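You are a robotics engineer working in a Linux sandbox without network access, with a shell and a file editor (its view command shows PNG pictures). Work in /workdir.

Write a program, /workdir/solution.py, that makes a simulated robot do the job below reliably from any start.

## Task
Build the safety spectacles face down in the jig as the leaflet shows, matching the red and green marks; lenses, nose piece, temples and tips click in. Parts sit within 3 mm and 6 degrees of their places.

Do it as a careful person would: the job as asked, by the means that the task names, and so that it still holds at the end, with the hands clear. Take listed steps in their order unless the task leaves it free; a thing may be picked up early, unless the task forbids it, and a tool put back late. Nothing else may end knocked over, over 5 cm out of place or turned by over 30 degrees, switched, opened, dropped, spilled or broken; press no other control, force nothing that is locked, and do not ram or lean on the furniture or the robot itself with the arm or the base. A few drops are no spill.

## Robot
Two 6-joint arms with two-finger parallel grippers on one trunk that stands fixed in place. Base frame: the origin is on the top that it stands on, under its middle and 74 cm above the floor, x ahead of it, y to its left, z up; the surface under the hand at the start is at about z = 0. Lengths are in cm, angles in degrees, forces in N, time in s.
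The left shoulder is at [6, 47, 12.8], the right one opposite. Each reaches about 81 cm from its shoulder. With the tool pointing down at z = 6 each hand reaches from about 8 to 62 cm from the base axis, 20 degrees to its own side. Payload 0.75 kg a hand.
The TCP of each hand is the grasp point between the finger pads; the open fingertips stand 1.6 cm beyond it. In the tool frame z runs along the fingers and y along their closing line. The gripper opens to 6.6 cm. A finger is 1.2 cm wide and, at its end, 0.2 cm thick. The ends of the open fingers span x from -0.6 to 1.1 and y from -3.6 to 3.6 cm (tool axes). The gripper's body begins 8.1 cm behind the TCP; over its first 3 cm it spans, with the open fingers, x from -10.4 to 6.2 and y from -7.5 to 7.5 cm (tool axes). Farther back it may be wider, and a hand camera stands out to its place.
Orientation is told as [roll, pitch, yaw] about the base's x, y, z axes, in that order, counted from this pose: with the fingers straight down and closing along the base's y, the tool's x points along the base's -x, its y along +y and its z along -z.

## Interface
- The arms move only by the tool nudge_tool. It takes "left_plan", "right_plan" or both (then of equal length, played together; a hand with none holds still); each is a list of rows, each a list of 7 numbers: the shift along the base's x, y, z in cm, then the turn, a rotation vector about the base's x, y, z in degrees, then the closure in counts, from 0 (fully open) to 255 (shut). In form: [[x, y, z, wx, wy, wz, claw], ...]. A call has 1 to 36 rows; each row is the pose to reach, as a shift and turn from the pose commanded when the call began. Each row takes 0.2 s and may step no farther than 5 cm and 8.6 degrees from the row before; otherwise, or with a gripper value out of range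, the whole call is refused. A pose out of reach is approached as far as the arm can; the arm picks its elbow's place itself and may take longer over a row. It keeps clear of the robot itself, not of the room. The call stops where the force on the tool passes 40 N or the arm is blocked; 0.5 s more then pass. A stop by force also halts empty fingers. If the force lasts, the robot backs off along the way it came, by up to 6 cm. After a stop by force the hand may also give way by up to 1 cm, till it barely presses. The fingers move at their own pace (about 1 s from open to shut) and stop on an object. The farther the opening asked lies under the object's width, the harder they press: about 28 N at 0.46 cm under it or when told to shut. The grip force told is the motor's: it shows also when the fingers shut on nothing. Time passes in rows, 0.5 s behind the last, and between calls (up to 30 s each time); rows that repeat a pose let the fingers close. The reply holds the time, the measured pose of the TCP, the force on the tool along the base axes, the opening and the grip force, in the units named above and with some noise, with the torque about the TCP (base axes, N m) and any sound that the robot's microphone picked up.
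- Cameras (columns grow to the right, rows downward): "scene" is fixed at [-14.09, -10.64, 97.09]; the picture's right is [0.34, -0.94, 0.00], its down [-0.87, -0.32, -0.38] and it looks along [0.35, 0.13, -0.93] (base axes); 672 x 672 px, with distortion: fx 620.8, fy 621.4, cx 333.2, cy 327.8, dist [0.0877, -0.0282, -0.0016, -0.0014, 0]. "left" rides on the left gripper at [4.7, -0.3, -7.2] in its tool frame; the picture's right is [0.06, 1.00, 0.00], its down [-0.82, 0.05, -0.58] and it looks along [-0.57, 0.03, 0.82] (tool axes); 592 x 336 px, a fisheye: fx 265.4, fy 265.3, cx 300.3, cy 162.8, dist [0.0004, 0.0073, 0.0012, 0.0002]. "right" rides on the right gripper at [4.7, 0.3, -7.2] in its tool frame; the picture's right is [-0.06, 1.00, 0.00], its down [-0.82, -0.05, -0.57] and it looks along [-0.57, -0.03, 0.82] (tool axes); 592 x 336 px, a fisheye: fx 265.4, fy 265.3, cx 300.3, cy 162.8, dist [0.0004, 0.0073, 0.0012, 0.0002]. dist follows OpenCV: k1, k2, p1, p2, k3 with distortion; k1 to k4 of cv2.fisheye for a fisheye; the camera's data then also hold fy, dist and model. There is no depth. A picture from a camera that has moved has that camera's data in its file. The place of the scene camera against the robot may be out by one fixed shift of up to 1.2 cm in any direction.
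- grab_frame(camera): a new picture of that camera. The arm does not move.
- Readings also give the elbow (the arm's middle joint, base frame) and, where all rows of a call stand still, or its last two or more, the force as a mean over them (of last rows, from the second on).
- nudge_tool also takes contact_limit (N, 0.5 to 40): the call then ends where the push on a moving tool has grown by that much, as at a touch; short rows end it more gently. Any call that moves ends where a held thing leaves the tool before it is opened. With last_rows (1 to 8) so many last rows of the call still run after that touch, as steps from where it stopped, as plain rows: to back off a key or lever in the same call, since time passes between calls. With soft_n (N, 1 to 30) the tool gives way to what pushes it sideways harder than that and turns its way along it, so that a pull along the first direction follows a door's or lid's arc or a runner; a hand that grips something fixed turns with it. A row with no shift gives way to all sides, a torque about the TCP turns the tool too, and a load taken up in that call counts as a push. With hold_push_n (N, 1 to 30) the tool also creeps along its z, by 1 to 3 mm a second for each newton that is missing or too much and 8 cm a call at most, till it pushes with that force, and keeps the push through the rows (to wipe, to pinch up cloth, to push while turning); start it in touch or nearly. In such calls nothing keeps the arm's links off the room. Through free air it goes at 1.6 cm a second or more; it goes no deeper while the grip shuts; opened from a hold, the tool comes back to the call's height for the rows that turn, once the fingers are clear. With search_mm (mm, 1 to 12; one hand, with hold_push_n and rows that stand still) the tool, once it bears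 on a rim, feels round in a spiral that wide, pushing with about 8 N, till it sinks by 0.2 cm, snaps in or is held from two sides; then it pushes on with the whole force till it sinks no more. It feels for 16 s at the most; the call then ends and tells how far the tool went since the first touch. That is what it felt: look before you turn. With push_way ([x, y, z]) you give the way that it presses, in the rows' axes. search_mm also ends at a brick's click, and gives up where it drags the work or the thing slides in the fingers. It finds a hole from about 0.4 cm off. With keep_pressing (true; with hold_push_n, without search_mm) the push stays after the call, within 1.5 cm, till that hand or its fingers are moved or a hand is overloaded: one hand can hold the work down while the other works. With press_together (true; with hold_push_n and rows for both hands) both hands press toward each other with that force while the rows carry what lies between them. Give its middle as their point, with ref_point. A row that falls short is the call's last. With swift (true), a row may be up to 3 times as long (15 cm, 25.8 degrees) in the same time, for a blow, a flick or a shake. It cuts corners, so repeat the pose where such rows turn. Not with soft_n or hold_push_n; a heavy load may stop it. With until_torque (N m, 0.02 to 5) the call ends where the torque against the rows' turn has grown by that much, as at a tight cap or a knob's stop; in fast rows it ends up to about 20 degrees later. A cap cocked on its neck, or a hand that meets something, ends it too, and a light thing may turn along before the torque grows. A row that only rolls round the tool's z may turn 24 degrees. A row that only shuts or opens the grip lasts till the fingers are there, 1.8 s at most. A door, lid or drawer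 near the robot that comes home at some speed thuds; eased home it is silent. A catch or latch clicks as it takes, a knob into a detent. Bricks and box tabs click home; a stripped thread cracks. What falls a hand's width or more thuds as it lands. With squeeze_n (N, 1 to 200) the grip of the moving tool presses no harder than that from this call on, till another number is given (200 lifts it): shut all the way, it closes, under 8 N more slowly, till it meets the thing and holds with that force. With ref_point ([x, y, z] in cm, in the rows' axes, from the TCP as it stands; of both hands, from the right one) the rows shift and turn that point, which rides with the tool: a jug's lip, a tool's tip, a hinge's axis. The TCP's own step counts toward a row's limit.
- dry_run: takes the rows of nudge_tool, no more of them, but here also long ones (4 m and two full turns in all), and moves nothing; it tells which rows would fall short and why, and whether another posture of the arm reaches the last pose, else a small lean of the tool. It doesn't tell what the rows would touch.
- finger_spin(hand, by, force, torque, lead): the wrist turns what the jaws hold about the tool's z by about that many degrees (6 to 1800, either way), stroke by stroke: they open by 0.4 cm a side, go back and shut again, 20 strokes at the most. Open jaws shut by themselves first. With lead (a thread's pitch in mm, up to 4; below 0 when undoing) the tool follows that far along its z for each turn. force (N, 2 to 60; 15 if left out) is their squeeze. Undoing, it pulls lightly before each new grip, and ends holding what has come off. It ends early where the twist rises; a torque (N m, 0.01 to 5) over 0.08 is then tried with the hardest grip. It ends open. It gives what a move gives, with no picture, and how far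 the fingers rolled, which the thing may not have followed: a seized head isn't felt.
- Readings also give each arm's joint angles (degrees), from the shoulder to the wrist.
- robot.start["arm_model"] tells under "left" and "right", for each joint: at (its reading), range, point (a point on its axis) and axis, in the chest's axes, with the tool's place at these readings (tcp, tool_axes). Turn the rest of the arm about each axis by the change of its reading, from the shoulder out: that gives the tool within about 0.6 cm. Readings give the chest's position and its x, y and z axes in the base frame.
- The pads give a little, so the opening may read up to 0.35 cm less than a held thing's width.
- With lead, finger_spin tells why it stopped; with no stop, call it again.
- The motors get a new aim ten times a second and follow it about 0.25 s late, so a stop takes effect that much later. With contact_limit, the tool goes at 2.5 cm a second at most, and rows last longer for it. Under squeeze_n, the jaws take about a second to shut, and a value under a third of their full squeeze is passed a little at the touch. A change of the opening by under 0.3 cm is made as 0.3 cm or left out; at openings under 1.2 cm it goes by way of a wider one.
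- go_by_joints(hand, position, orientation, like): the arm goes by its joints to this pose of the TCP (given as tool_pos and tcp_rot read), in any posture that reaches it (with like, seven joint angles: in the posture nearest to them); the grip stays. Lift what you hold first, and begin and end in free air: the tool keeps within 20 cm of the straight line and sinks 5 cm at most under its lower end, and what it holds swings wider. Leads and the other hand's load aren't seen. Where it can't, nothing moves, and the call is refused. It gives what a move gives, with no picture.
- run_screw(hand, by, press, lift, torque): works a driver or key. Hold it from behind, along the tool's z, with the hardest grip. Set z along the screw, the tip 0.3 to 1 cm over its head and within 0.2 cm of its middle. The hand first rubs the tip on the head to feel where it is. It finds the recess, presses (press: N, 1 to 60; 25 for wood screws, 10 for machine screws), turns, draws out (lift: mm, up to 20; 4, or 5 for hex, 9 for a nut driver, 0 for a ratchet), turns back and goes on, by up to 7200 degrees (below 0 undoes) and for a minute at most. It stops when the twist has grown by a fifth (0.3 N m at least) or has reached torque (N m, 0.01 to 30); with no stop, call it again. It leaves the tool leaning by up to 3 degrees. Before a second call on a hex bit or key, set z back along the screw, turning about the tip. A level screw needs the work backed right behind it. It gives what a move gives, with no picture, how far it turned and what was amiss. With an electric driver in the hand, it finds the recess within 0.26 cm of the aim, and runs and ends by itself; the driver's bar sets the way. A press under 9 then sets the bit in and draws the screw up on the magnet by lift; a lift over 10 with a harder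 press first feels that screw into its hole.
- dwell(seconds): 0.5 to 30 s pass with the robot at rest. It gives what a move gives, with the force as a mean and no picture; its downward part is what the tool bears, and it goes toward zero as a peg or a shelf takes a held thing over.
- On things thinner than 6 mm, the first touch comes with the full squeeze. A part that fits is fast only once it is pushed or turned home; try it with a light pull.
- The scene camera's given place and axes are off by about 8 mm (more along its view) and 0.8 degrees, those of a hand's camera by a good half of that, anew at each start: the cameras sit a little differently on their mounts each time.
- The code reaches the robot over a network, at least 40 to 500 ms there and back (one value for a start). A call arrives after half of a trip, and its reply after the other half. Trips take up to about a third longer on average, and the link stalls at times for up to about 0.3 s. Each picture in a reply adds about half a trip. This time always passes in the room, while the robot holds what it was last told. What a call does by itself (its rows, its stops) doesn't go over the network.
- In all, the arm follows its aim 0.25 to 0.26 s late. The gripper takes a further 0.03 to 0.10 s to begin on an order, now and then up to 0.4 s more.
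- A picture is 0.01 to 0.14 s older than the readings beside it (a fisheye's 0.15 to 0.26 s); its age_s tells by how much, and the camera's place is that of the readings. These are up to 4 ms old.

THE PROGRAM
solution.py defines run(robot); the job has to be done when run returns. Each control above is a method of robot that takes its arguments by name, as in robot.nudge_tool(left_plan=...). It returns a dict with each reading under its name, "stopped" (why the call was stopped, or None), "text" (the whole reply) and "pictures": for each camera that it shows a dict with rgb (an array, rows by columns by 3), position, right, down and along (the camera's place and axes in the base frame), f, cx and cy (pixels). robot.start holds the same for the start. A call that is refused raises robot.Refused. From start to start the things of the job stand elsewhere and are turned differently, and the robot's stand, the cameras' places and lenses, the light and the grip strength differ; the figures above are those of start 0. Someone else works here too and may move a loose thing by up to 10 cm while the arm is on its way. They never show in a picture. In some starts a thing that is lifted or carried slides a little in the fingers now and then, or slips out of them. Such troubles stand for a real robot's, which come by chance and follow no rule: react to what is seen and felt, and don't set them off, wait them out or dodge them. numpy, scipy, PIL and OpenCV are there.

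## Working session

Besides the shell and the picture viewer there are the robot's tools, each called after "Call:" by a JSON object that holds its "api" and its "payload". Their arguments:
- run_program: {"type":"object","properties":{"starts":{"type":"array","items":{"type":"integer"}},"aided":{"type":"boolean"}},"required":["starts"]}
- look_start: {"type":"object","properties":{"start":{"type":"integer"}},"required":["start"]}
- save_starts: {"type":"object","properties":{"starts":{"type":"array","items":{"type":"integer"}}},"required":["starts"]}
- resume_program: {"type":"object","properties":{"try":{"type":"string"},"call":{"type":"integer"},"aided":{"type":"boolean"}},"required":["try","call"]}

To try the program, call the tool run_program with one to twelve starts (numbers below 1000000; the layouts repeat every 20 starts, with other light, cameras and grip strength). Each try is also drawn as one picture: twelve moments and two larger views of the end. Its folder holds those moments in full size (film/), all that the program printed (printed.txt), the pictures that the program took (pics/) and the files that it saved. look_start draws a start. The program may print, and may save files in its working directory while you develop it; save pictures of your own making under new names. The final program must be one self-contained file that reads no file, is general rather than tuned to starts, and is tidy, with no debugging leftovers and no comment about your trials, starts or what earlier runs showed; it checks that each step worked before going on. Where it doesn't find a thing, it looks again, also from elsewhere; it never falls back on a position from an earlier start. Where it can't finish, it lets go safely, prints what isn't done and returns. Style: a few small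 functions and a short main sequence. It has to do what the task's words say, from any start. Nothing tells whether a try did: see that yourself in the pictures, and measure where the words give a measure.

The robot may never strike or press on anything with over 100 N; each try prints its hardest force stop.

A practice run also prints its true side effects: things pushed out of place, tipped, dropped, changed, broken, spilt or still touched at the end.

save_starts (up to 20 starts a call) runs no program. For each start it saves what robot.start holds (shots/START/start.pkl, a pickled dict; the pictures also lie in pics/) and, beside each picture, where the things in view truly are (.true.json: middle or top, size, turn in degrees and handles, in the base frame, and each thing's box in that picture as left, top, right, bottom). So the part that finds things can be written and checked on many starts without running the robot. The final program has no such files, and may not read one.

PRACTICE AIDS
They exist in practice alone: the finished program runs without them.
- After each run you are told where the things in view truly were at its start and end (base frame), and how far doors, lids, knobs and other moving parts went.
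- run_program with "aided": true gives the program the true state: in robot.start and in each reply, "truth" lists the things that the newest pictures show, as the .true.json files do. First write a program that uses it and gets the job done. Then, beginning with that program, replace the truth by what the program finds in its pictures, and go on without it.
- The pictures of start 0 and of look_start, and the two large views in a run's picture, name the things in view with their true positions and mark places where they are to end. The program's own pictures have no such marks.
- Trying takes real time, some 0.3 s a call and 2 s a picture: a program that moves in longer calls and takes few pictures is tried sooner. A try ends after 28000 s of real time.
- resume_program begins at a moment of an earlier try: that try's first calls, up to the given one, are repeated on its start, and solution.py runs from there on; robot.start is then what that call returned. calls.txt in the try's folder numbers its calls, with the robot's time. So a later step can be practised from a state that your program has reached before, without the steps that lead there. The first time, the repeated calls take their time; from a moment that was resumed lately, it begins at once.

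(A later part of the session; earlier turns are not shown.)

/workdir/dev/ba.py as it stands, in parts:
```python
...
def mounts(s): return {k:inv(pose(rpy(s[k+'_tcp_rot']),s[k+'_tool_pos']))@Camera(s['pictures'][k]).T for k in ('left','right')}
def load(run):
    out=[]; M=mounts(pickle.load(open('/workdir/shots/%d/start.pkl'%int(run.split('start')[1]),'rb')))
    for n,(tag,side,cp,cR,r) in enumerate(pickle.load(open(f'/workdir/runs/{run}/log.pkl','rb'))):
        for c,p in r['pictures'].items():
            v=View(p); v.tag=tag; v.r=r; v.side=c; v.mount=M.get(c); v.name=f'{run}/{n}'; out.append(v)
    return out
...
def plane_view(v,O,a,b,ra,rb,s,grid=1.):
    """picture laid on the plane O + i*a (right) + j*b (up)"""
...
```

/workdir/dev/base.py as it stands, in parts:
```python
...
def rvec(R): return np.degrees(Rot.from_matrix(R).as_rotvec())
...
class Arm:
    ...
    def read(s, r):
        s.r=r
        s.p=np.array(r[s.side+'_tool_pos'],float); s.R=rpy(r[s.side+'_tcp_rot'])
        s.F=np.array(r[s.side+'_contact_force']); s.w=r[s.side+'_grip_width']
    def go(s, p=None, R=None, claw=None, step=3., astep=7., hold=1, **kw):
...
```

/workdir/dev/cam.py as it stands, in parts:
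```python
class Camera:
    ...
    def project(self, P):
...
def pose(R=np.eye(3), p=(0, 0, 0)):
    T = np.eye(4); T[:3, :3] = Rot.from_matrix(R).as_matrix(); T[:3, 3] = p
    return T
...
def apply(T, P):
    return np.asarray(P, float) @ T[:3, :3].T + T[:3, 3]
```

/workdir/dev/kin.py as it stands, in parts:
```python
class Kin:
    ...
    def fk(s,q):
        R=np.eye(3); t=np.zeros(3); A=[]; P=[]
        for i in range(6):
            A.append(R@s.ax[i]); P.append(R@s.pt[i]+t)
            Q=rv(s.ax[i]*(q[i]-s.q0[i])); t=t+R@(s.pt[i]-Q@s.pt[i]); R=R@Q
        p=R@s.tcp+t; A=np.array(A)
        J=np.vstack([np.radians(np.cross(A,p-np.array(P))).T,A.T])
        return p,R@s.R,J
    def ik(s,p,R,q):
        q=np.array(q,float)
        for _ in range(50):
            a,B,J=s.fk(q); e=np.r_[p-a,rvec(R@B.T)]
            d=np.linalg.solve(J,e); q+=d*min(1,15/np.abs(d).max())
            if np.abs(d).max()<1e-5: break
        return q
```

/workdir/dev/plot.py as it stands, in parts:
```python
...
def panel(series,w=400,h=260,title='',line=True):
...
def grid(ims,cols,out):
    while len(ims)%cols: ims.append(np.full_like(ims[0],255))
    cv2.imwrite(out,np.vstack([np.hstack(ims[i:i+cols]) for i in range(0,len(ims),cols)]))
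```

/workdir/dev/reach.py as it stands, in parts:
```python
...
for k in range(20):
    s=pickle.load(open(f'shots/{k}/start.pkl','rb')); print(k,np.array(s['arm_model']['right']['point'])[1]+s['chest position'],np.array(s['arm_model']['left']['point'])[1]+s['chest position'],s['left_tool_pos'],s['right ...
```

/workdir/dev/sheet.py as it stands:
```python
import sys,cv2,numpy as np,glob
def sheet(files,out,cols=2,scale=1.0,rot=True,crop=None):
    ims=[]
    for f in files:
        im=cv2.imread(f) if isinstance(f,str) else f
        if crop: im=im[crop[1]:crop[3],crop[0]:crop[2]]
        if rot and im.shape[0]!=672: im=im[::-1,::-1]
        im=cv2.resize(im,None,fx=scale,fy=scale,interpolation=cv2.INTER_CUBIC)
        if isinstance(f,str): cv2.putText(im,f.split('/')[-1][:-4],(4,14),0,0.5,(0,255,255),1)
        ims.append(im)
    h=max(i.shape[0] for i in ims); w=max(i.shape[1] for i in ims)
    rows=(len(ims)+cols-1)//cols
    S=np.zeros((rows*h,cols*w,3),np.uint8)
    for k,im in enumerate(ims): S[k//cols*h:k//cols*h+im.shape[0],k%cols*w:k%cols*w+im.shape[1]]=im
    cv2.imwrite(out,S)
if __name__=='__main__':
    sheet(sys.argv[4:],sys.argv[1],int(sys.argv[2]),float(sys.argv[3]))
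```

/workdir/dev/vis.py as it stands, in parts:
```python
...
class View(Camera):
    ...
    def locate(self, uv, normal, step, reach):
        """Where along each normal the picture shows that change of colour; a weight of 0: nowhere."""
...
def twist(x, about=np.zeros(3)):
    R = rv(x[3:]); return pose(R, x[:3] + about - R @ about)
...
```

View /tmp/a.png

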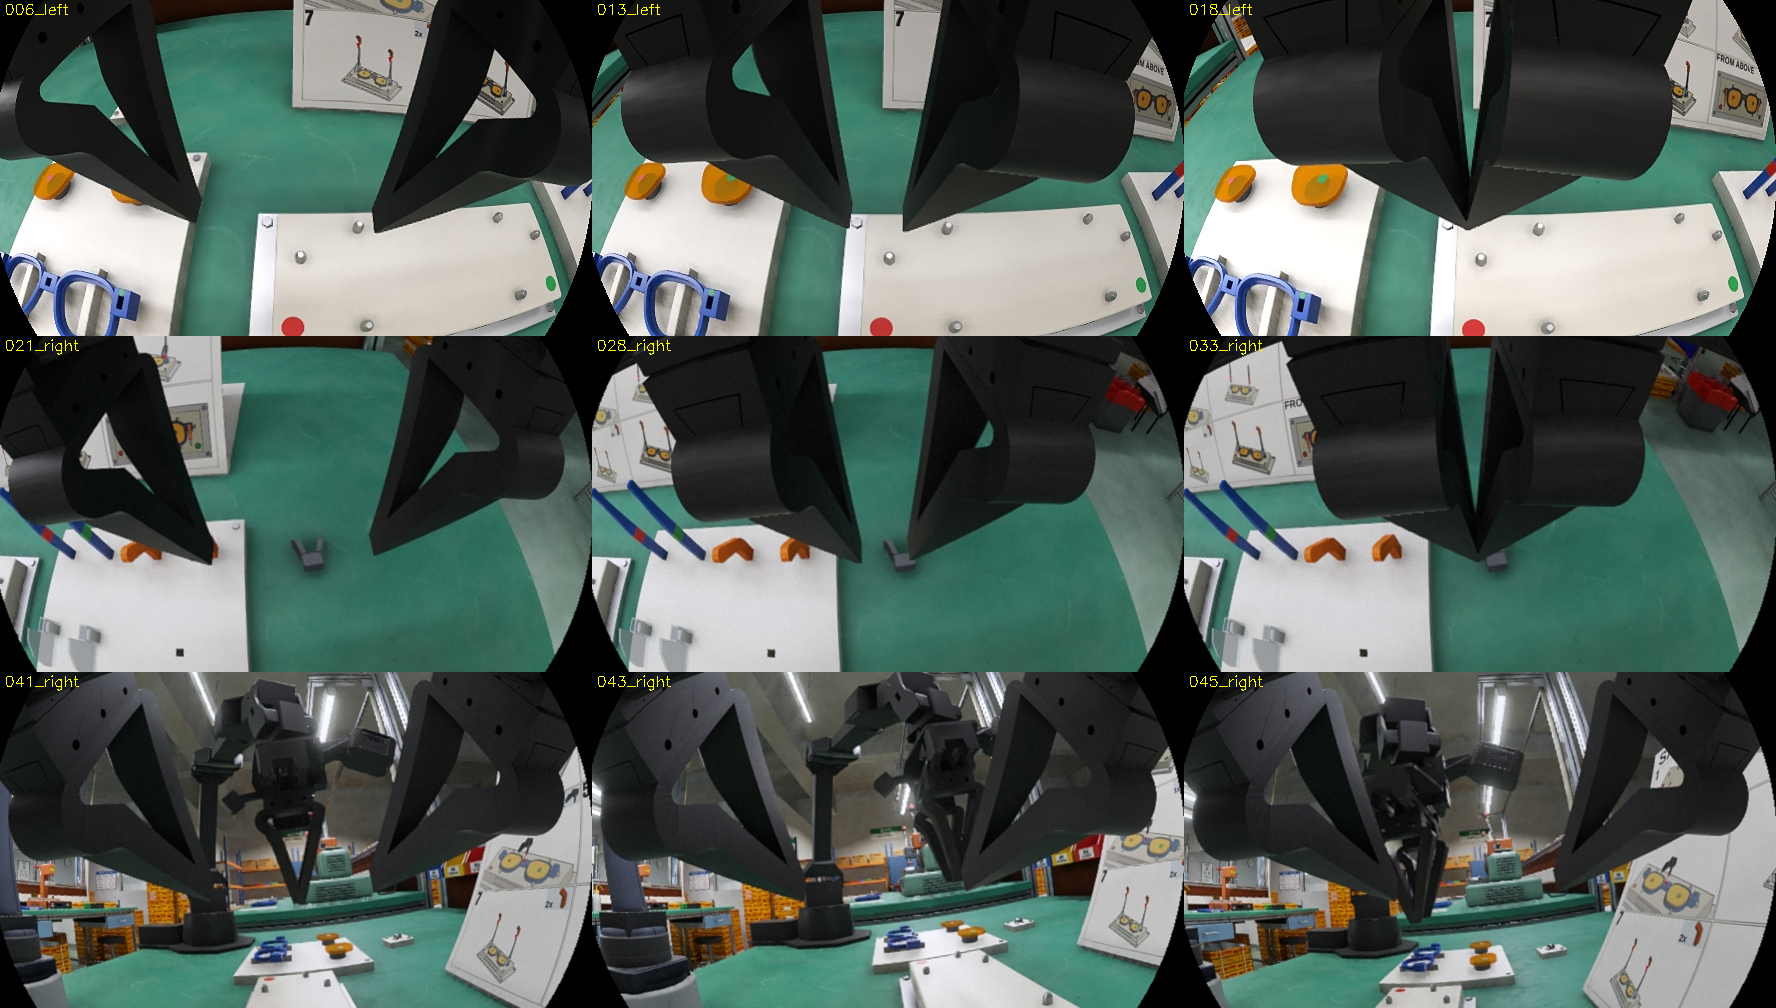

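```bash
cd /workdir; cat > dev/z4.py <<'EOF'
exec(open('/workdir/dev/ba.py').read())
V=[v for r in ('007_start0','007_start20') for v in load(r) if v.tag[0]=='fing']
def crop(v,u,half,s):
    M=np.array([[-s,0,s*(u[0]+half[0])],[0,-s,s*(u[1]+half[1])]],np.float32)
    im=cv2.warpAffine(v.rgb[...,::-1].copy(),M,(2*half[0]*s,2*half[1]*s),flags=cv2.INTER_CUBIC)
    return (255*(im/255.)**.55).astype(np.uint8)
for v in V: print(v.name,v.side,v.tag,v.mount[:3,3])
sheet([crop(V[k],(300,160),(130,70),3) for k in (0,3,4,5)],'/tmp/a.png',2,1.,rot=False)
b=[v for v in load('007_start0') if v.tag[0]=='body'][0]
v=b; T=pose(b.tag[2],b.tag[1]); v.E=inv(v.T)@T
im=plane_view(v,[0,0,0],[-1,0,0],[0,0,-1],(-12,14),(-4,22),28,1.); cv2.imwrite('/tmp/b.png',(255*(im/255.)**.5).astype(np.uint8))
EOF
python dev/z4.py
```

```text
Traceback (most recent call last):
  File "/workdir/dev/z4.py", line 2, in <module>
    V=[v for r in ('007_start0','007_start20') for v in load(r) if v.tag[0]=='fing']
                                                        ~~~~^^^
  File "<string>", line 7, in load
FileNotFoundError: [Errno 2] No such file or directory: '/workdir/shots/20/start.pkl'
```

View /tmp/a.png

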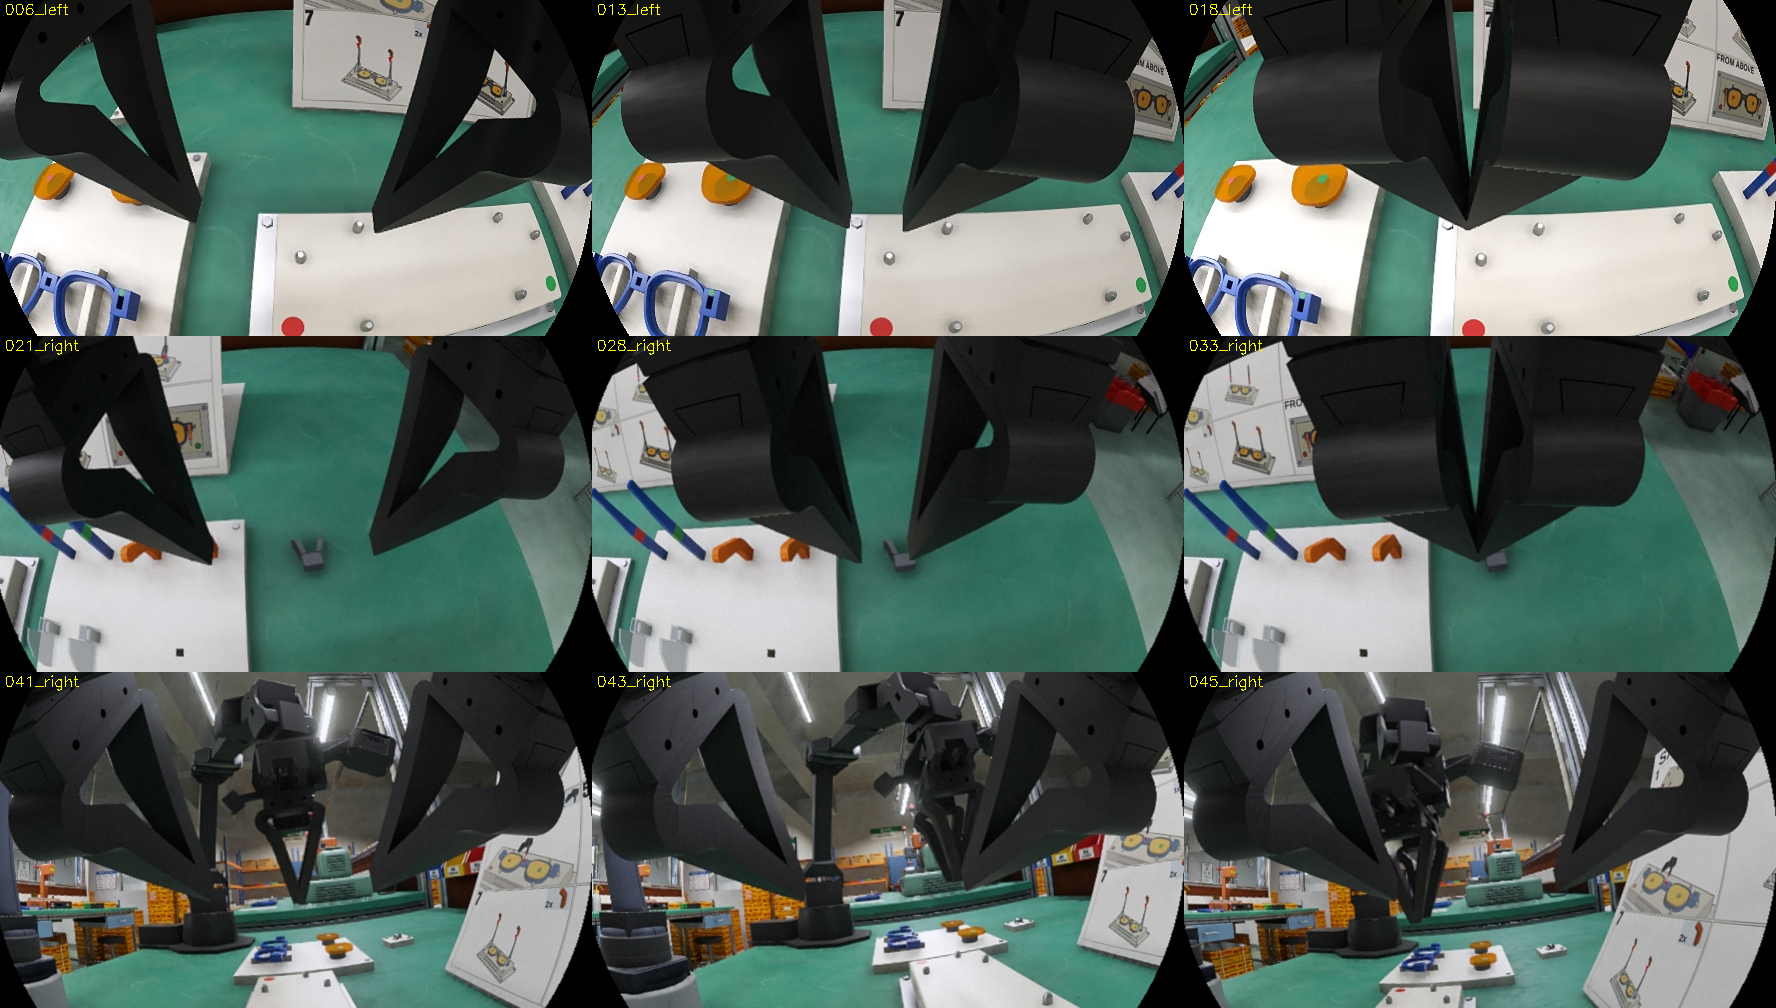

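View /tmp/b.png

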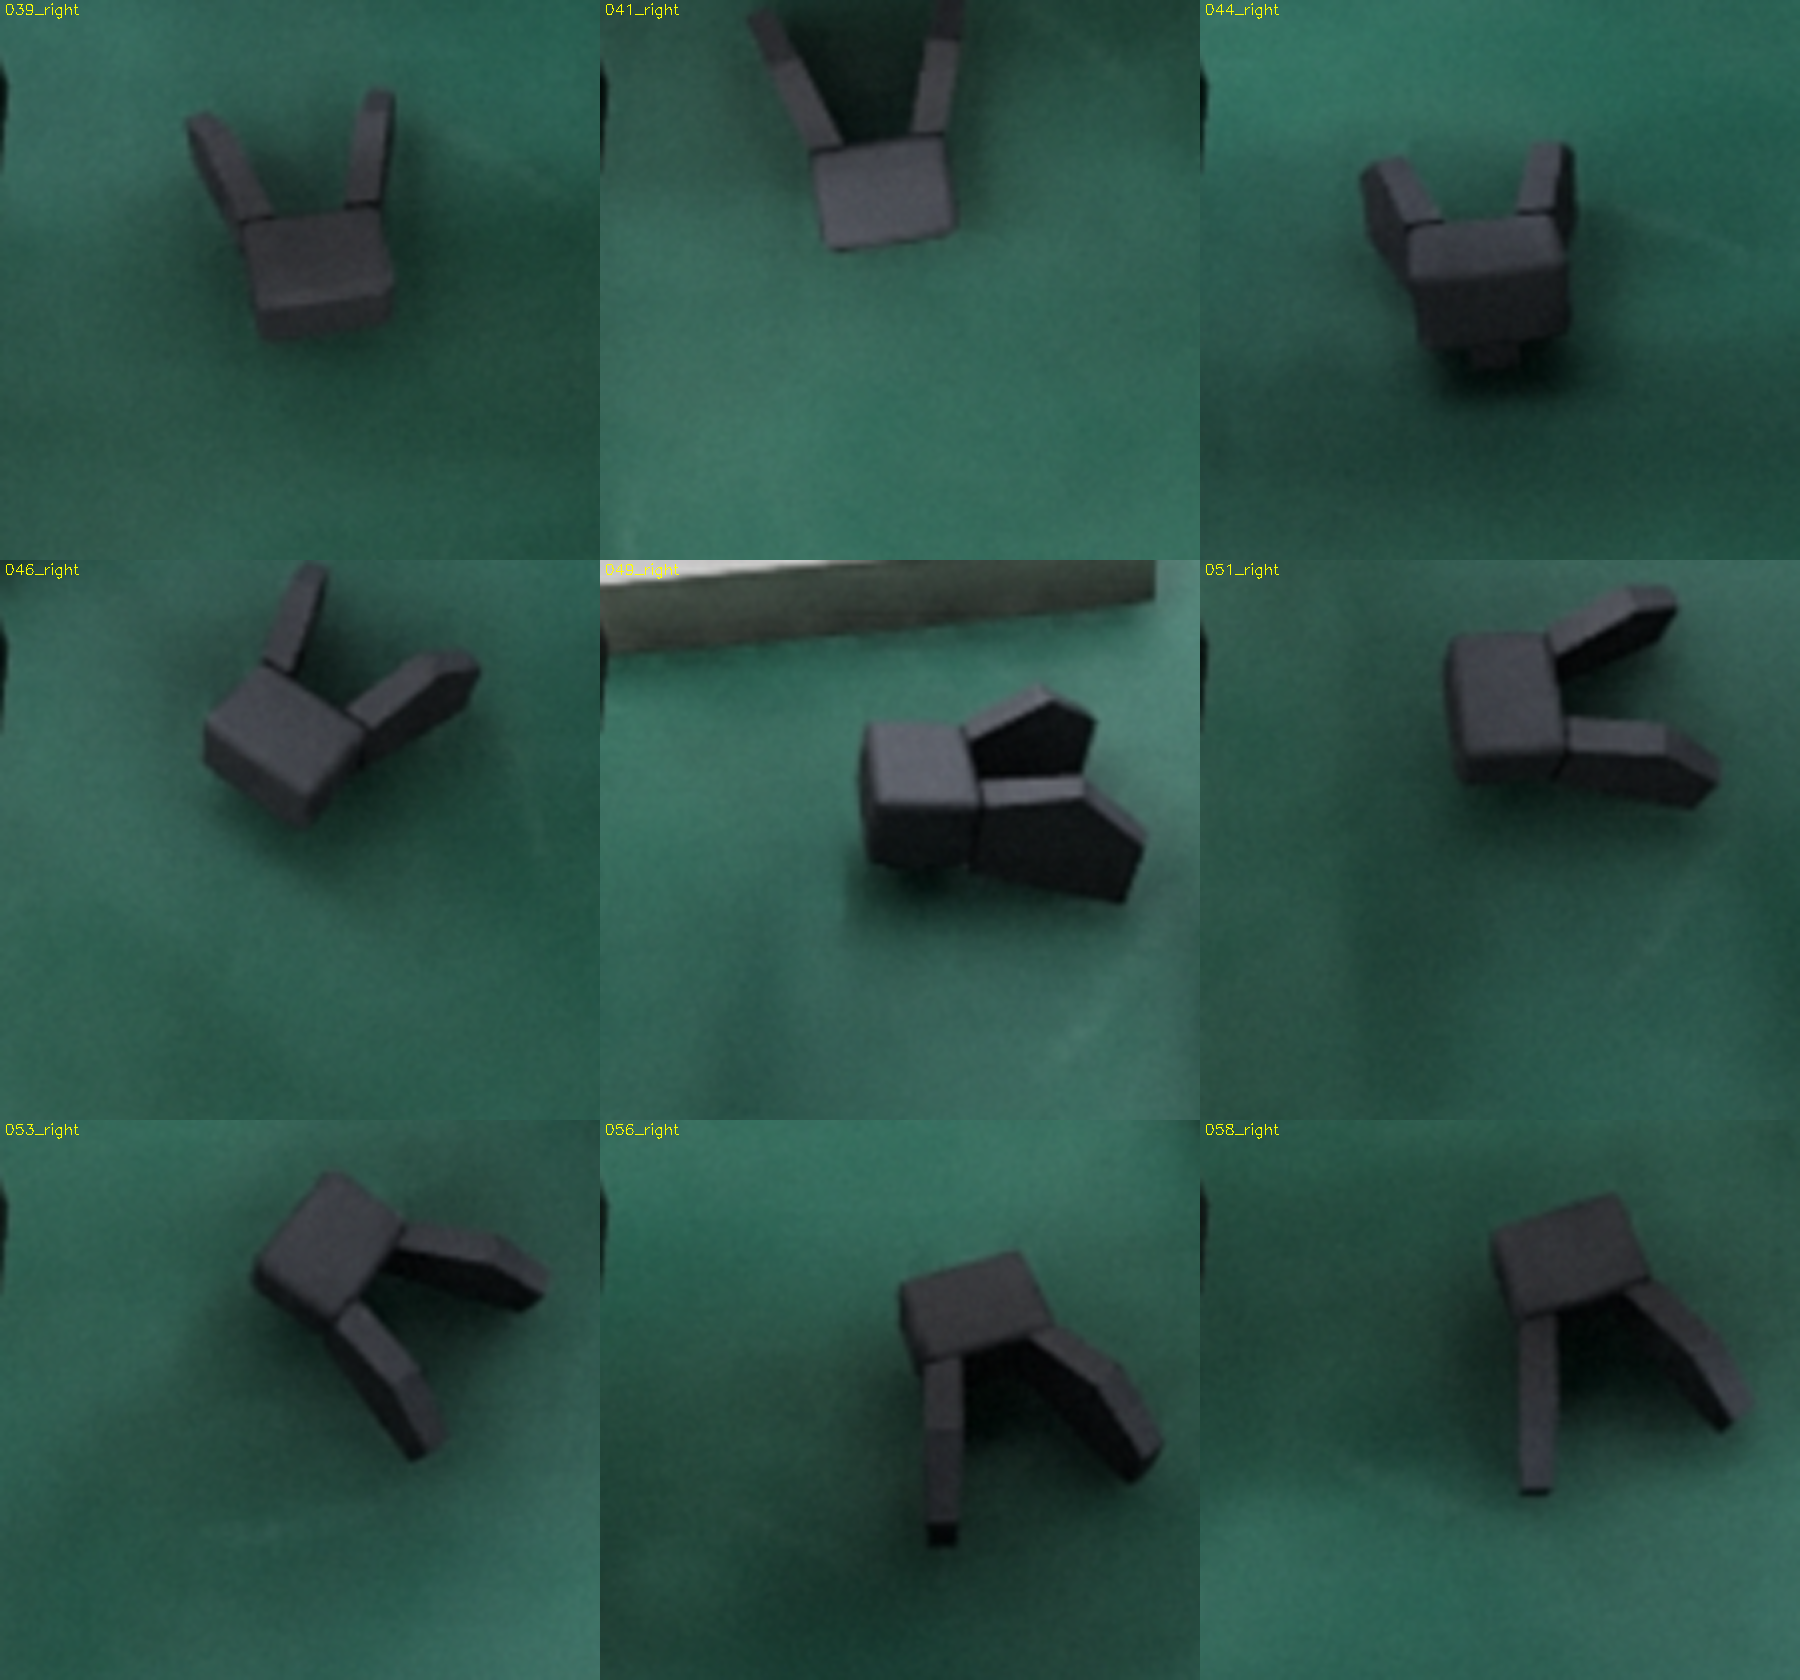

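```bash
cd /workdir; rm /tmp/a.png /tmp/b.png; sed -i "s|'/workdir/shots/%d/start.pkl'%int(run.split('start')\[1\])|'/workdir/shots/%d/start.pkl'%(int(run.split('start')[1])%20)|" dev/ba.py; python dev/z4.py
```

```text
007_start0/0 left ('fing', 6.61) [ 4.81 -0.17 -7.11]
007_start0/1 left ('fing', 5.01) [ 4.81 -0.17 -7.11]
007_start0/2 left ('fing', 3.5) [ 4.81 -0.17 -7.11]
007_start0/3 left ('fing', 1.9) [ 4.81 -0.17 -7.11]
007_start0/4 left ('fing', 1.01) [ 4.81 -0.17 -7.11]
007_start0/5 left ('fing', 0.0) [ 4.81 -0.17 -7.11]
007_start0/6 right ('fing', 6.61) [ 4.77  0.37 -7.09]
007_start0/7 right ('fing', 5.01) [ 4.77  0.37 -7.09]
007_start0/8 right ('fing', 3.5) [ 4.77  0.37 -7.09]
007_start0/9 right ('fing', 1.9) [ 4.77  0.37 -7.09]
007_start0/10 right ('fing', 1.01) [ 4.77  0.37 -7.09]
007_start0/11 right ('fing', 0.0) [ 4.77  0.37 -7.09]
007_start0/12 right ('fing', 6.61) [ 4.77  0.37 -7.09]
007_start20/0 left ('fing', 6.61) [ 4.81 -0.17 -7.11]
007_start20/1 left ('fing', 5.0) [ 4.81 -0.17 -7.11]
007_start20/2 left ('fing', 3.49) [ 4.81 -0.17 -7.11]
007_start20/3 left ('fing', 1.91) [ 4.81 -0.17 -7.11]
007_start20/4 left ('fing', 1.01) [ 4.81 -0.17 -7.11]
007_start20/5 left ('fing', 0.0) [ 4.81 -0.17 -7.11]
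007_start20/6 right ('fing', 6.61) [ 4.77  0.37 -7.09]
007_start20/7 right ('fing', 5.0) [ 4.77  0.37 -7.09]
007_start20/8 right ('fing', 3.49) [ 4.77  0.37 -7.09]
007_start20/9 right ('fing', 1.91) [ 4.77  0.37 -7.09]
007_start20/10 right ('fing', 1.01) [ 4.77  0.37 -7.09]
007_start20/11 right ('fing', 0.0) [ 4.77  0.37 -7.09]
007_start20/12 right ('fing', 6.61) [ 4.77  0.37 -7.09]
```

View /tmp/a.png

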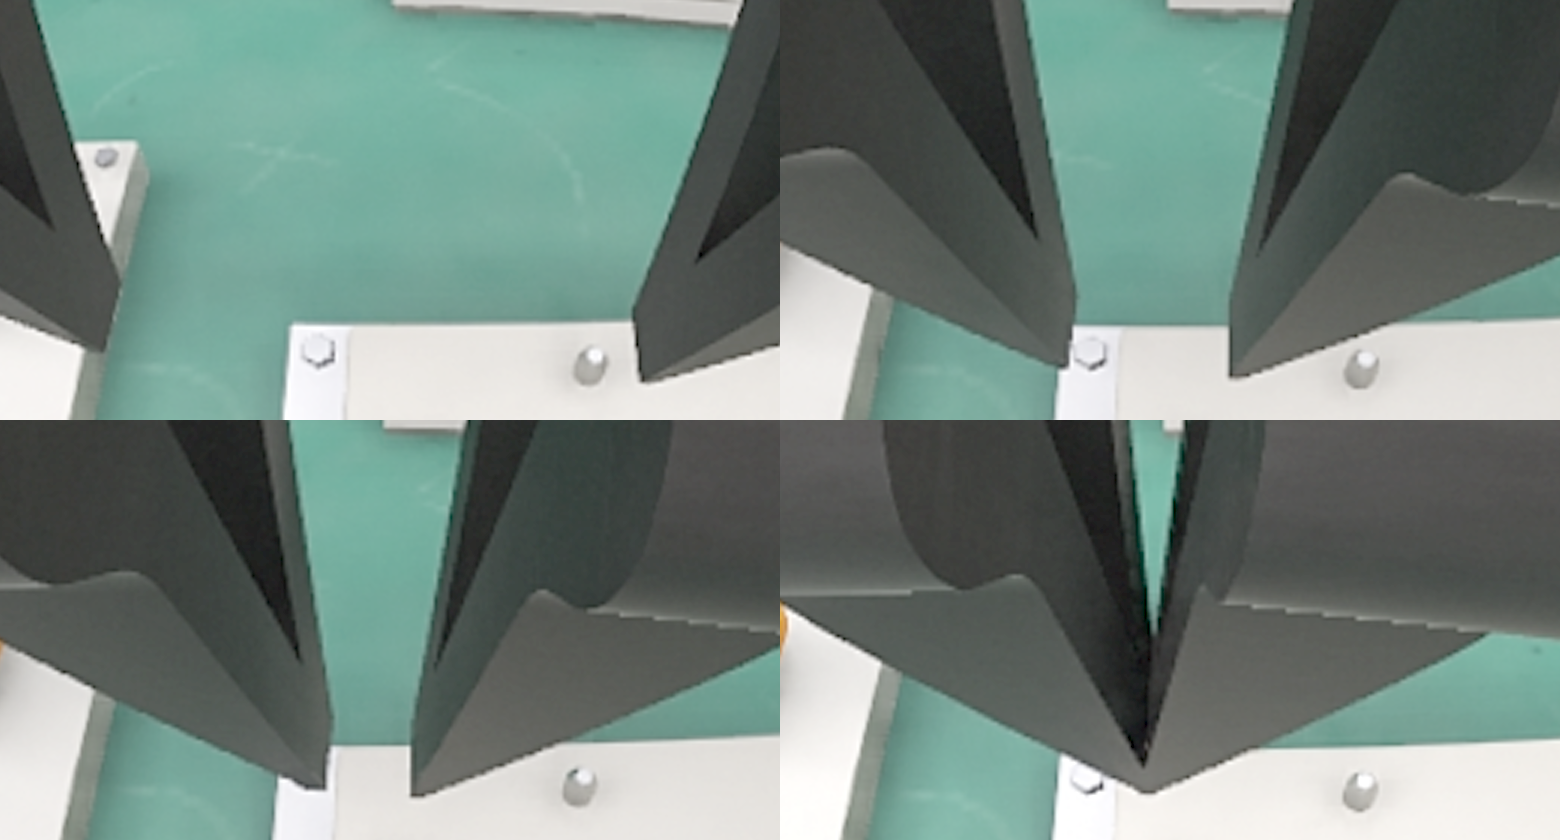

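View /tmp/b.png

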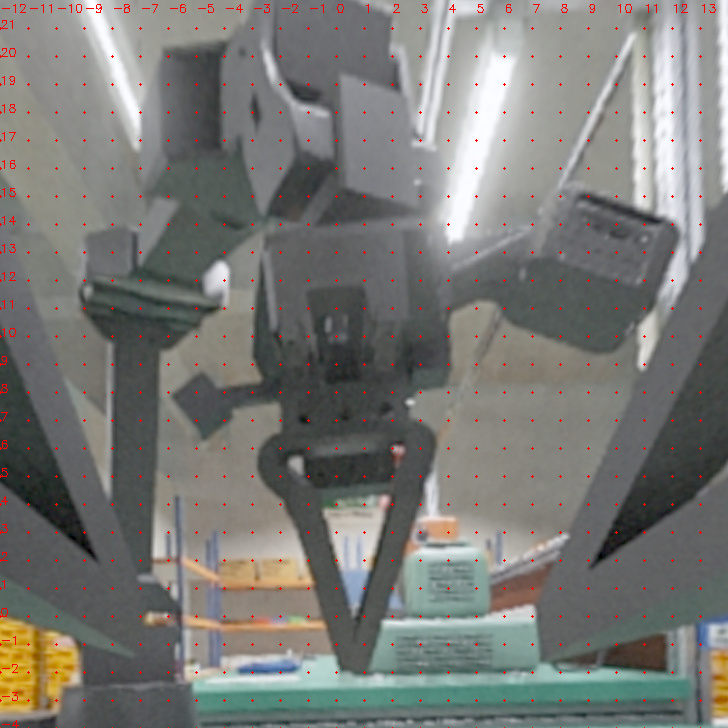

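```bash
cd /workdir; cat > dev/z5.py <<'EOF'
exec(open('/workdir/dev/ba.py').read())
from scipy.optimize import least_squares
V=[v for r in ('007_start0','007_start20') for v in load(r) if v.tag[0]=='fing']
for v in V: v.w=v.tag[1]; v.grp=(v.name.split('/')[0],v.side)
for k in range(1,20):
    s=pickle.load(open(f'shots/{k}/start.pkl','rb')); M=mounts(s)
    for side in ('left','right'):
        v=View(s['pictures'][side]); v.mount=M[side]; v.w=s[side+'_grip_width']; v.grp=(k,side); v.name=str(k); v.side=side; V.append(v)
G=sorted({v.grp for v in V},key=str)
g=dict(x0=-.5,x1=.5,z=1.6,yi=0.,t=.15,bx0=-1.9,bx1=1.9,byi=.15,byo=1.9,bxo=1.9)
names=list(g)
def lines(g,w):
    L=[]
    for s in (1,-1):
        y=lambda a:s*(w/2+a)
        a,b=[g['x0'],y(g['yi']),g['z']],[g['x1'],y(g['yi']),g['z']]
        if w>.9: L+=[([g['bx0'],y(g['byi']),-2.5],a,s,np.linspace(.1,.95,14))]
        if w>3: L+=[(a,b,s,np.linspace(.2,.8,5))]
        L+=[([g['x1'],y(g['yi']+g['t']),g['z']],[g['bxo'],y(g['byo']),-2.5],s,np.linspace(.05,.75,14))]
    A=np.vstack([np.array(a)+t[:,None]*(np.array(b)-a) for a,b,s,t in L]); T=np.vstack([np.tile((np.array(b)-a)*s,(len(t),1)) for a,b,s,t in L])
    return A,T
X={k:np.zeros(6) for k in G}
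def E(v,x): return twist(x)@inv(v.mount)
for reach in (14,10,6,4,2,2):
    for v in V:
        P,T=lines(g,v.w); e=E(v,X[v.grp]); uv=v.project(apply(e,P)); t=v.project(apply(e,P+1e-3*T))-uv; t/=np.linalg.norm(t,axis=1)[:,None]
        v.n=np.c_[-t[:,1],t[:,0]]; v.valid[:]=1
        c=v.project(apply(e,np.array([[0,np.sign(p[1])*(v.w/2+.4),-.5] for p in P]))); v.n*=np.sign(((uv-c)*v.n).sum(1))[:,None]
        v.at,v.wt=v.locate(uv,v.n,np.tile([1.,0,0],(len(uv),1)),reach)
    def res(p):
        gg=dict(zip(names,p)); xs=p[len(names):].reshape(-1,6); out=[]
        for v in V:
            P,_=lines(gg,v.w); r=((v.project(apply(E(v,xs[G.index(v.grp)]),P))-v.at)*v.n).sum(1); v.res=r; out.append(r*v.wt)
        out.append((xs/[.25,.25,.25,.4,.4,.4]*.3).ravel()); out.append((p[:len(names)]-[g[k] for k in names])*.5)
        return np.concatenate(out)
    from scipy.sparse import lil_matrix
    p0=np.r_[[g[k] for k in names],np.concatenate([X[k] for k in G])]
    S=lil_matrix((len(res(p0)),len(p0))); i=0
    for v in V:
        n=len(v.at); S[i:i+n,:len(names)]=1; j=len(names)+6*G.index(v.grp); S[i:i+n,j:j+6]=1; i+=n
    for j in range(6*len(G)): S[i+j,len(names)+j]=1
    for j in range(len(names)): S[i+6*len(G)+j,j]=1
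    r=least_squares(res,p0,loss='soft_l1',f_scale=.1*reach,jac_sparsity=S,max_nfev=12,x_scale='jac'); res(r.x)
    g=dict(zip(names,r.x)); X=dict(zip(G,r.x[len(names):].reshape(-1,6)))
    print(reach,np.median(np.concatenate([abs(v.res) for v in V])),{k:round(float(a),3) for k,a in g.items()})
for k in G[:8]: print(k,X[k])
for side in ('left','right'):
    M=np.array([inv(E(v,X[v.grp])) for v in V if v.side==side and v.w>6]); print(side,M[:,:3,3].mean(0),M[:,:3,3].std(0),np.std([rvec(m[:3,:3]@M[0,:3,:3].T) for m in M],0), 'given',np.mean([v.mount[:3,3] for v in V if v.side==side and v.w>6],0))
print(np.std(list(X.values()),0))
for v in V[:13]: print(v.w,np.sqrt(np.mean(v.res**2)).round(2),end='; ')
EOF
time python dev/z5.py
```

```text
14 0.8634931674785478 {'x0': -0.36, 'x1': 0.581, 'z': 1.759, 'yi': 0.016, 't': 0.541, 'bx0': -1.63, 'bx1': 1.9, 'byi': 0.278, 'byo': 1.509, 'bxo': 1.743}
10 0.15816462864811906 {'x0': -0.305, 'x1': 0.666, 'z': 1.833, 'yi': 0.003, 't': 0.289, 'bx0': -1.787, 'bx1': 1.9, 'byi': 0.406, 'byo': 1.765, 'bxo': 1.678}
6 0.11185018603154025 {'x0': -0.204, 'x1': 0.82, 'z': 1.73, 'yi': -0.005, 't': 0.09, 'bx0': -1.718, 'bx1': 1.9, 'byi': 0.414, 'byo': 1.893, 'bxo': 1.673}
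4 0.09749668988261656 {'x0': -0.185, 'x1': 0.839, 'z': 1.699, 'yi': -0.008, 't': 0.083, 'bx0': -1.702, 'bx1': 1.9, 'byi': 0.416, 'byo': 1.911, 'bxo': 1.675}
2 0.08782964284115619 {'x0': -0.179, 'x1': 0.833, 'z': 1.698, 'yi': -0.009, 't': 0.113, 'bx0': -1.702, 'bx1': 1.9, 'byi': 0.417, 'byo': 1.919, 'bxo': 1.677}
2 0.08560572866525012 {'x0': -0.179, 'x1': 0.832, 'z': 1.699, 'yi': -0.008, 't': 0.119, 'bx0': -1.7, 'bx1': 1.9, 'byi': 0.417, 'byo': 1.917, 'bxo': 1.679}
('007_start0', 'left') [ 0.32 -0.25 -0.2   0.01  0.09 -0.12]
('007_start0', 'right') [ 0.03 -0.33  0.85 -0.18  0.02 -0.27]
('007_start20', 'left') [-0.24  0.23  0.4   0.09 -0.13  0.19]
('007_start20', 'right') [-0.59 -0.32  0.24  0.39 -0.04  0.12]
(1, 'left') [-0.31  0.18  0.14 -0.31 -0.32 -0.43]
(1, 'right') [-0.67  0.61 -0.22  0.22 -0.02 -0.55]
(10, 'left') [ 0.31  0.18 -0.34  0.22 -0.58  0.28]
(10, 'right') [-0.17 -0.06  0.07 -0.05 -0.27  0.09]
left [ 4.72 -0.35 -7.12] [0.32 0.29 0.42] [0.48 0.39 0.89] given [ 4.74 -0.29 -7.11]
right [ 4.77  0.36 -7.13] [0.22 0.38 0.4 ] [0.28 0.23 0.24] given [ 4.75  0.3  -7.08]
[0.33 0.3  0.38 0.32 0.49 0.6 ]
6.61 0.17; 5.01 0.29; 3.5 0.23; 1.9 0.4; 1.01 0.27; 0.0 1.19; 6.61 0.19; 5.01 0.12; 3.5 0.17; 1.9 0.28; 1.01 0.26; 0.0 0.98; 6.61 0.19; 
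real	0m21.869s
user	0m21.115s
sys	0m0.599s
```

```bash
cd /workdir; cat > dev/z6.py <<'EOF'
exec(open('/workdir/dev/ba.py').read())
Es=pickle.load(open('/workdir/dev/E2.pkl','rb')); s=pickle.load(open('shots/0/start.pkl','rb'))
XF={'left':np.array([0.32,-0.25,-0.2,0.01,0.09,-0.12]),'right':np.array([0.03,-0.33,0.85,-0.18,0.02,-0.27])}
for run,side in (('003_start0','left'),('004_start0','right')):
    K=Kin(s,side); A=[];B=[];A2=[]
    for v in load(run):
        if v.name not in Es or v.side!=side: continue
        Tr=v.T@inv(v.mount); Tt=pose(p=[26,2,0])@inv(Es[v.name])@twist(XF[side])@inv(v.mount)
        q=K.ik(Tr[:3,3],Tr[:3,:3],K.q0); J=K.fk(q)[2]
        e=np.r_[Tt[:3,3]-Tr[:3,3],rvec(Tt[:3,:3]@Tr[:3,:3].T)]; B.append(e); A.append(J)
        A2.append(np.c_[J,J*J[2],np.eye(6)[:,:3]]); print(q.round(0),e)
    A,B,A2=map(np.array,(A,B,A2)); w=np.array([3,3,3,1,1,1.])
    for M in (A,np.concatenate([A,A2[...,-3:]],2),A2):
        n=M.shape[2]; x=np.linalg.lstsq(np.vstack([(M*w[:,None]).reshape(-1,n),.05*np.eye(n)]),np.r_[(B*w).ravel(),np.zeros(n)],rcond=None)[0]
        print(side,x,'res',(B-M@x).std(0),(B-M@x).mean(0))
    print('raw',B.std(0))
EOF
python dev/z6.py
```

```text
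[ 51. -12. 133.   0.  57.  51.] [ 0.47  0.1   0.18  2.11 -1.59 -3.12]
[ 37.   3. 122.  15.  75.  31.] [ 0.24  0.43 -0.01  2.09 -1.04 -3.32]
[ 38. -19. 142.   1.  57.  38.] [ 0.4   0.26  0.17  2.3  -1.12 -3.16]
[ 27.  -2. 129.  12.  75.  22.] [ 0.22  0.51  0.06  2.12 -0.59 -3.34]
[ 58.  -2. 124.   0.  58.  58.] [ 0.44  0.04  0.11  1.73 -1.8  -3.16]
[ 45.  10. 112.  18.  75.  38.] [ 0.25  0.33 -0.09  1.85 -1.4  -3.2 ]
[ 30.  -1. 125.   1.  57.  29.] [ 0.24  0.19  0.08  2.31 -0.81 -3.37]
[ 22.  13. 109.  10.  80.  19.] [ 0.14  0.38  0.02  2.21 -0.53 -3.09]
[ 44.   8. 114.   0.  59.  43.] [ 0.29  0.01  0.07  2.29 -1.27 -3.23]
[35. 21. 97. 14. 82. 31.] [ 0.15  0.27 -0.07  2.36 -1.08 -2.98]
[ 43.   9. 111.   2.  62. -17.] [ 0.41  0.11  0.09  2.27 -1.31 -3.02]
[ 36.  -7. 137.  30.  27. -49.] [-0.11 -0.2  -0.22  2.05 -0.91 -3.81]
[ 53. -21. 149.  12.  23. -17.] [ 0.09 -0.23 -0.1   1.85 -1.66 -3.47]
[ 57.  -8. 121.  -0.  66.  57.] [ 0.54  0.11  0.14  1.85 -2.02 -2.76]
[62. 18. 97. -0. 65. 62.] [ 0.32 -0.03  0.12  1.59 -2.51 -2.8 ]
[51. 29. 78. 19. 89. 48.] [ 0.21  0.21 -0.2   1.83 -1.84 -2.43]
[66. 29. 80. -0. 71. 66.] [ 0.3  -0.08  0.13  1.47 -2.66 -2.5 ]
[55. 39. 60. 20. 95. 55.] [ 0.16  0.12 -0.24  1.79 -2.06 -2.03]
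[68. 40. 60. -0. 80. 68.] [ 0.22 -0.11  0.12  1.43 -2.88 -1.99]
[ 58.  60.  21.  22. 111.  64.] [ 0.02  0.04 -0.31  1.82 -2.25 -0.9 ]
left [ 0.97  0.45 -0.86 -3.02  0.84 -0.49] res [0.07 0.04 0.07 0.09 0.14 0.13] [ 0.01 -0.04  0.    0.04  0.05 -0.02]
left [ 0.98  0.16 -0.27 -3.04  0.61 -0.5   0.17 -0.2   0.08] res [0.04 0.03 0.04 0.09 0.14 0.1 ] [ 0.   -0.    0.   -0.03  0.03 -0.01]
left [ 0.96  0.46 -0.44 -3.05  0.51 -0.53  0.    0.27 -0.27  0.21  0.57 -0.01  0.13 -0.18  0.14] res [0.04 0.03 0.04 0.08 0.14 0.1 ] [ 0.   -0.    0.   -0.04  0.02 -0.01]
raw [0.15 0.2  0.15 0.28 0.66 0.64]
[49.  5. 98.  0. 77. 49.] [ 0.21 -0.18  0.2  -1.05  0.04 -1.77]
[ 38.  22.  80.  19. 101.  39.] [ 0.16 -0.15  0.18 -2.12  0.25 -1.22]
[ 49.   7.  97.   1.  77. -11.] [ 0.08 -0.26  0.18 -1.11  0.   -1.69]
[ 59.  -4. 122.  -0.  61.  59.] [ 0.23 -0.17  0.19 -0.96 -0.1  -1.5 ]
[ 85.  -7. 133. -37.  56. 107.] [ 0.37  0.04  0.36  0.55 -0.88 -1.65]
[ 50.  12. 107.  13.  83.  26.] [ 0.18 -0.2   0.25 -1.84 -0.15 -1.16]
[ 46. -24. 149.  32.  34. -57.] [-0.12 -0.19  0.1  -0.68  1.57 -0.43]
[ 55. -15. 136.   7.  51. -28.] [ 0.11 -0.31  0.16 -0.98  0.56 -1.25]
[  10.  -12.  135.   36.   58. -100.] [-0.16 -0.12  0.05 -0.58  1.8  -0.55]
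[ 34.  -9. 123.   0.  65.  34.] [ 0.19 -0.14  0.25 -1.05  0.4  -1.57]
[ 25.  12. 105.  12.  90.  22.] [ 0.09 -0.17  0.25 -1.97  0.37 -1.13]
right [ 0.03  0.27 -0.7  -0.83  1.28  1.99] res [0.05 0.11 0.03 0.12 0.12 0.09] [ 0.03 -0.    0.01  0.01  0.12  0.05]
right [ 0.38  0.2  -0.26 -0.79  0.91  2.27  0.25 -0.05  0.18] res [0.06 0.07 0.03 0.06 0.09 0.12] [ 0.   -0.    0.    0.05  0.06  0.01]
right [ 0.35  0.25 -0.4  -0.78  0.95  2.24 -0.    0.07 -0.28 -0.58 -1.05 -0.    0.24 -0.04  0.19] res [0.05 0.06 0.03 0.06 0.08 0.09] [ 0.   -0.    0.    0.07  0.06  0.02]
raw [0.14 0.08 0.08 0.71 0.73 0.42]
```

```bash
cd /workdir; df -h . | tail -1; cat > dev/z3.py <<'EOF'
exec(open('/workdir/dev/ba.py').read())
from plot import *
D,s=pickle.load(open('runs/006_start0/d.pkl','rb')); K=Kin(s,'left')
ims=[]
qc=np.array([K.ik(x[1],x[2],K.q0) for x in D]); q=np.array([K.ik(x[3],x[4],K.q0) for x in D])
tau=np.array([ (lambda J:np.degrees(J[:3]).T@x[5]/100+J[3:].T@x[6])(K.fk(qq)[2]) for x,qq in zip(D,q)])
for j in range(6):
    a=np.polyfit((qc-q)[:,j],tau[:,j],1); print(j,a,np.std(tau[:,j]-np.polyval(a,(qc-q)[:,j])))
    ims.append(panel([((qc-q)[:,j],tau[:,j])],420,260,'joint %d'%j,line=False))
grid(ims,3,'/tmp/a.png')
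EOF
python dev/z3.py; cat runs/007_start0/pics/006_left.json; cat runs/007_start0/calls.txt | head -8 | cut -c1-300
```

```text
/dev/vda        252G  1.7G   80G   2% /
0 [-0.25  0.02] 0.22073236388929085
1 [-0.31  0.19] 0.37394529094057305
2 [-1.03 -0.76] 0.7881924771196537
3 [-0.11  0.03] 0.09989491448093983
4 [-0.63  0.07] 0.4262573306211921
5 [ 0.01 -0.  ] 0.02140351997844362
{"position": [22.08, 10.51, 16.46], "right": [-0.0636, 0.998, -0.0016], "down": [0.8151, 0.0529, 0.5768], "along": [0.5757, 0.0353, -0.8168], "f": 265.4, "cx": 300.3, "cy": 162.8, "fy": 265.3, "dist": [0.0004, 0.0073, 0.0012, 0.0002], "model": "fisheye", "age_s": 0.211}1 2.2 s nudge_tool
2 4.1 s nudge_tool
3 6.7 s nudge_tool
4 8.7 s nudge_tool
5 8.8 s grab_frame
6 11.1 s nudge_tool
7 11.2 s grab_frame
8 13.4 s nudge_tool
```

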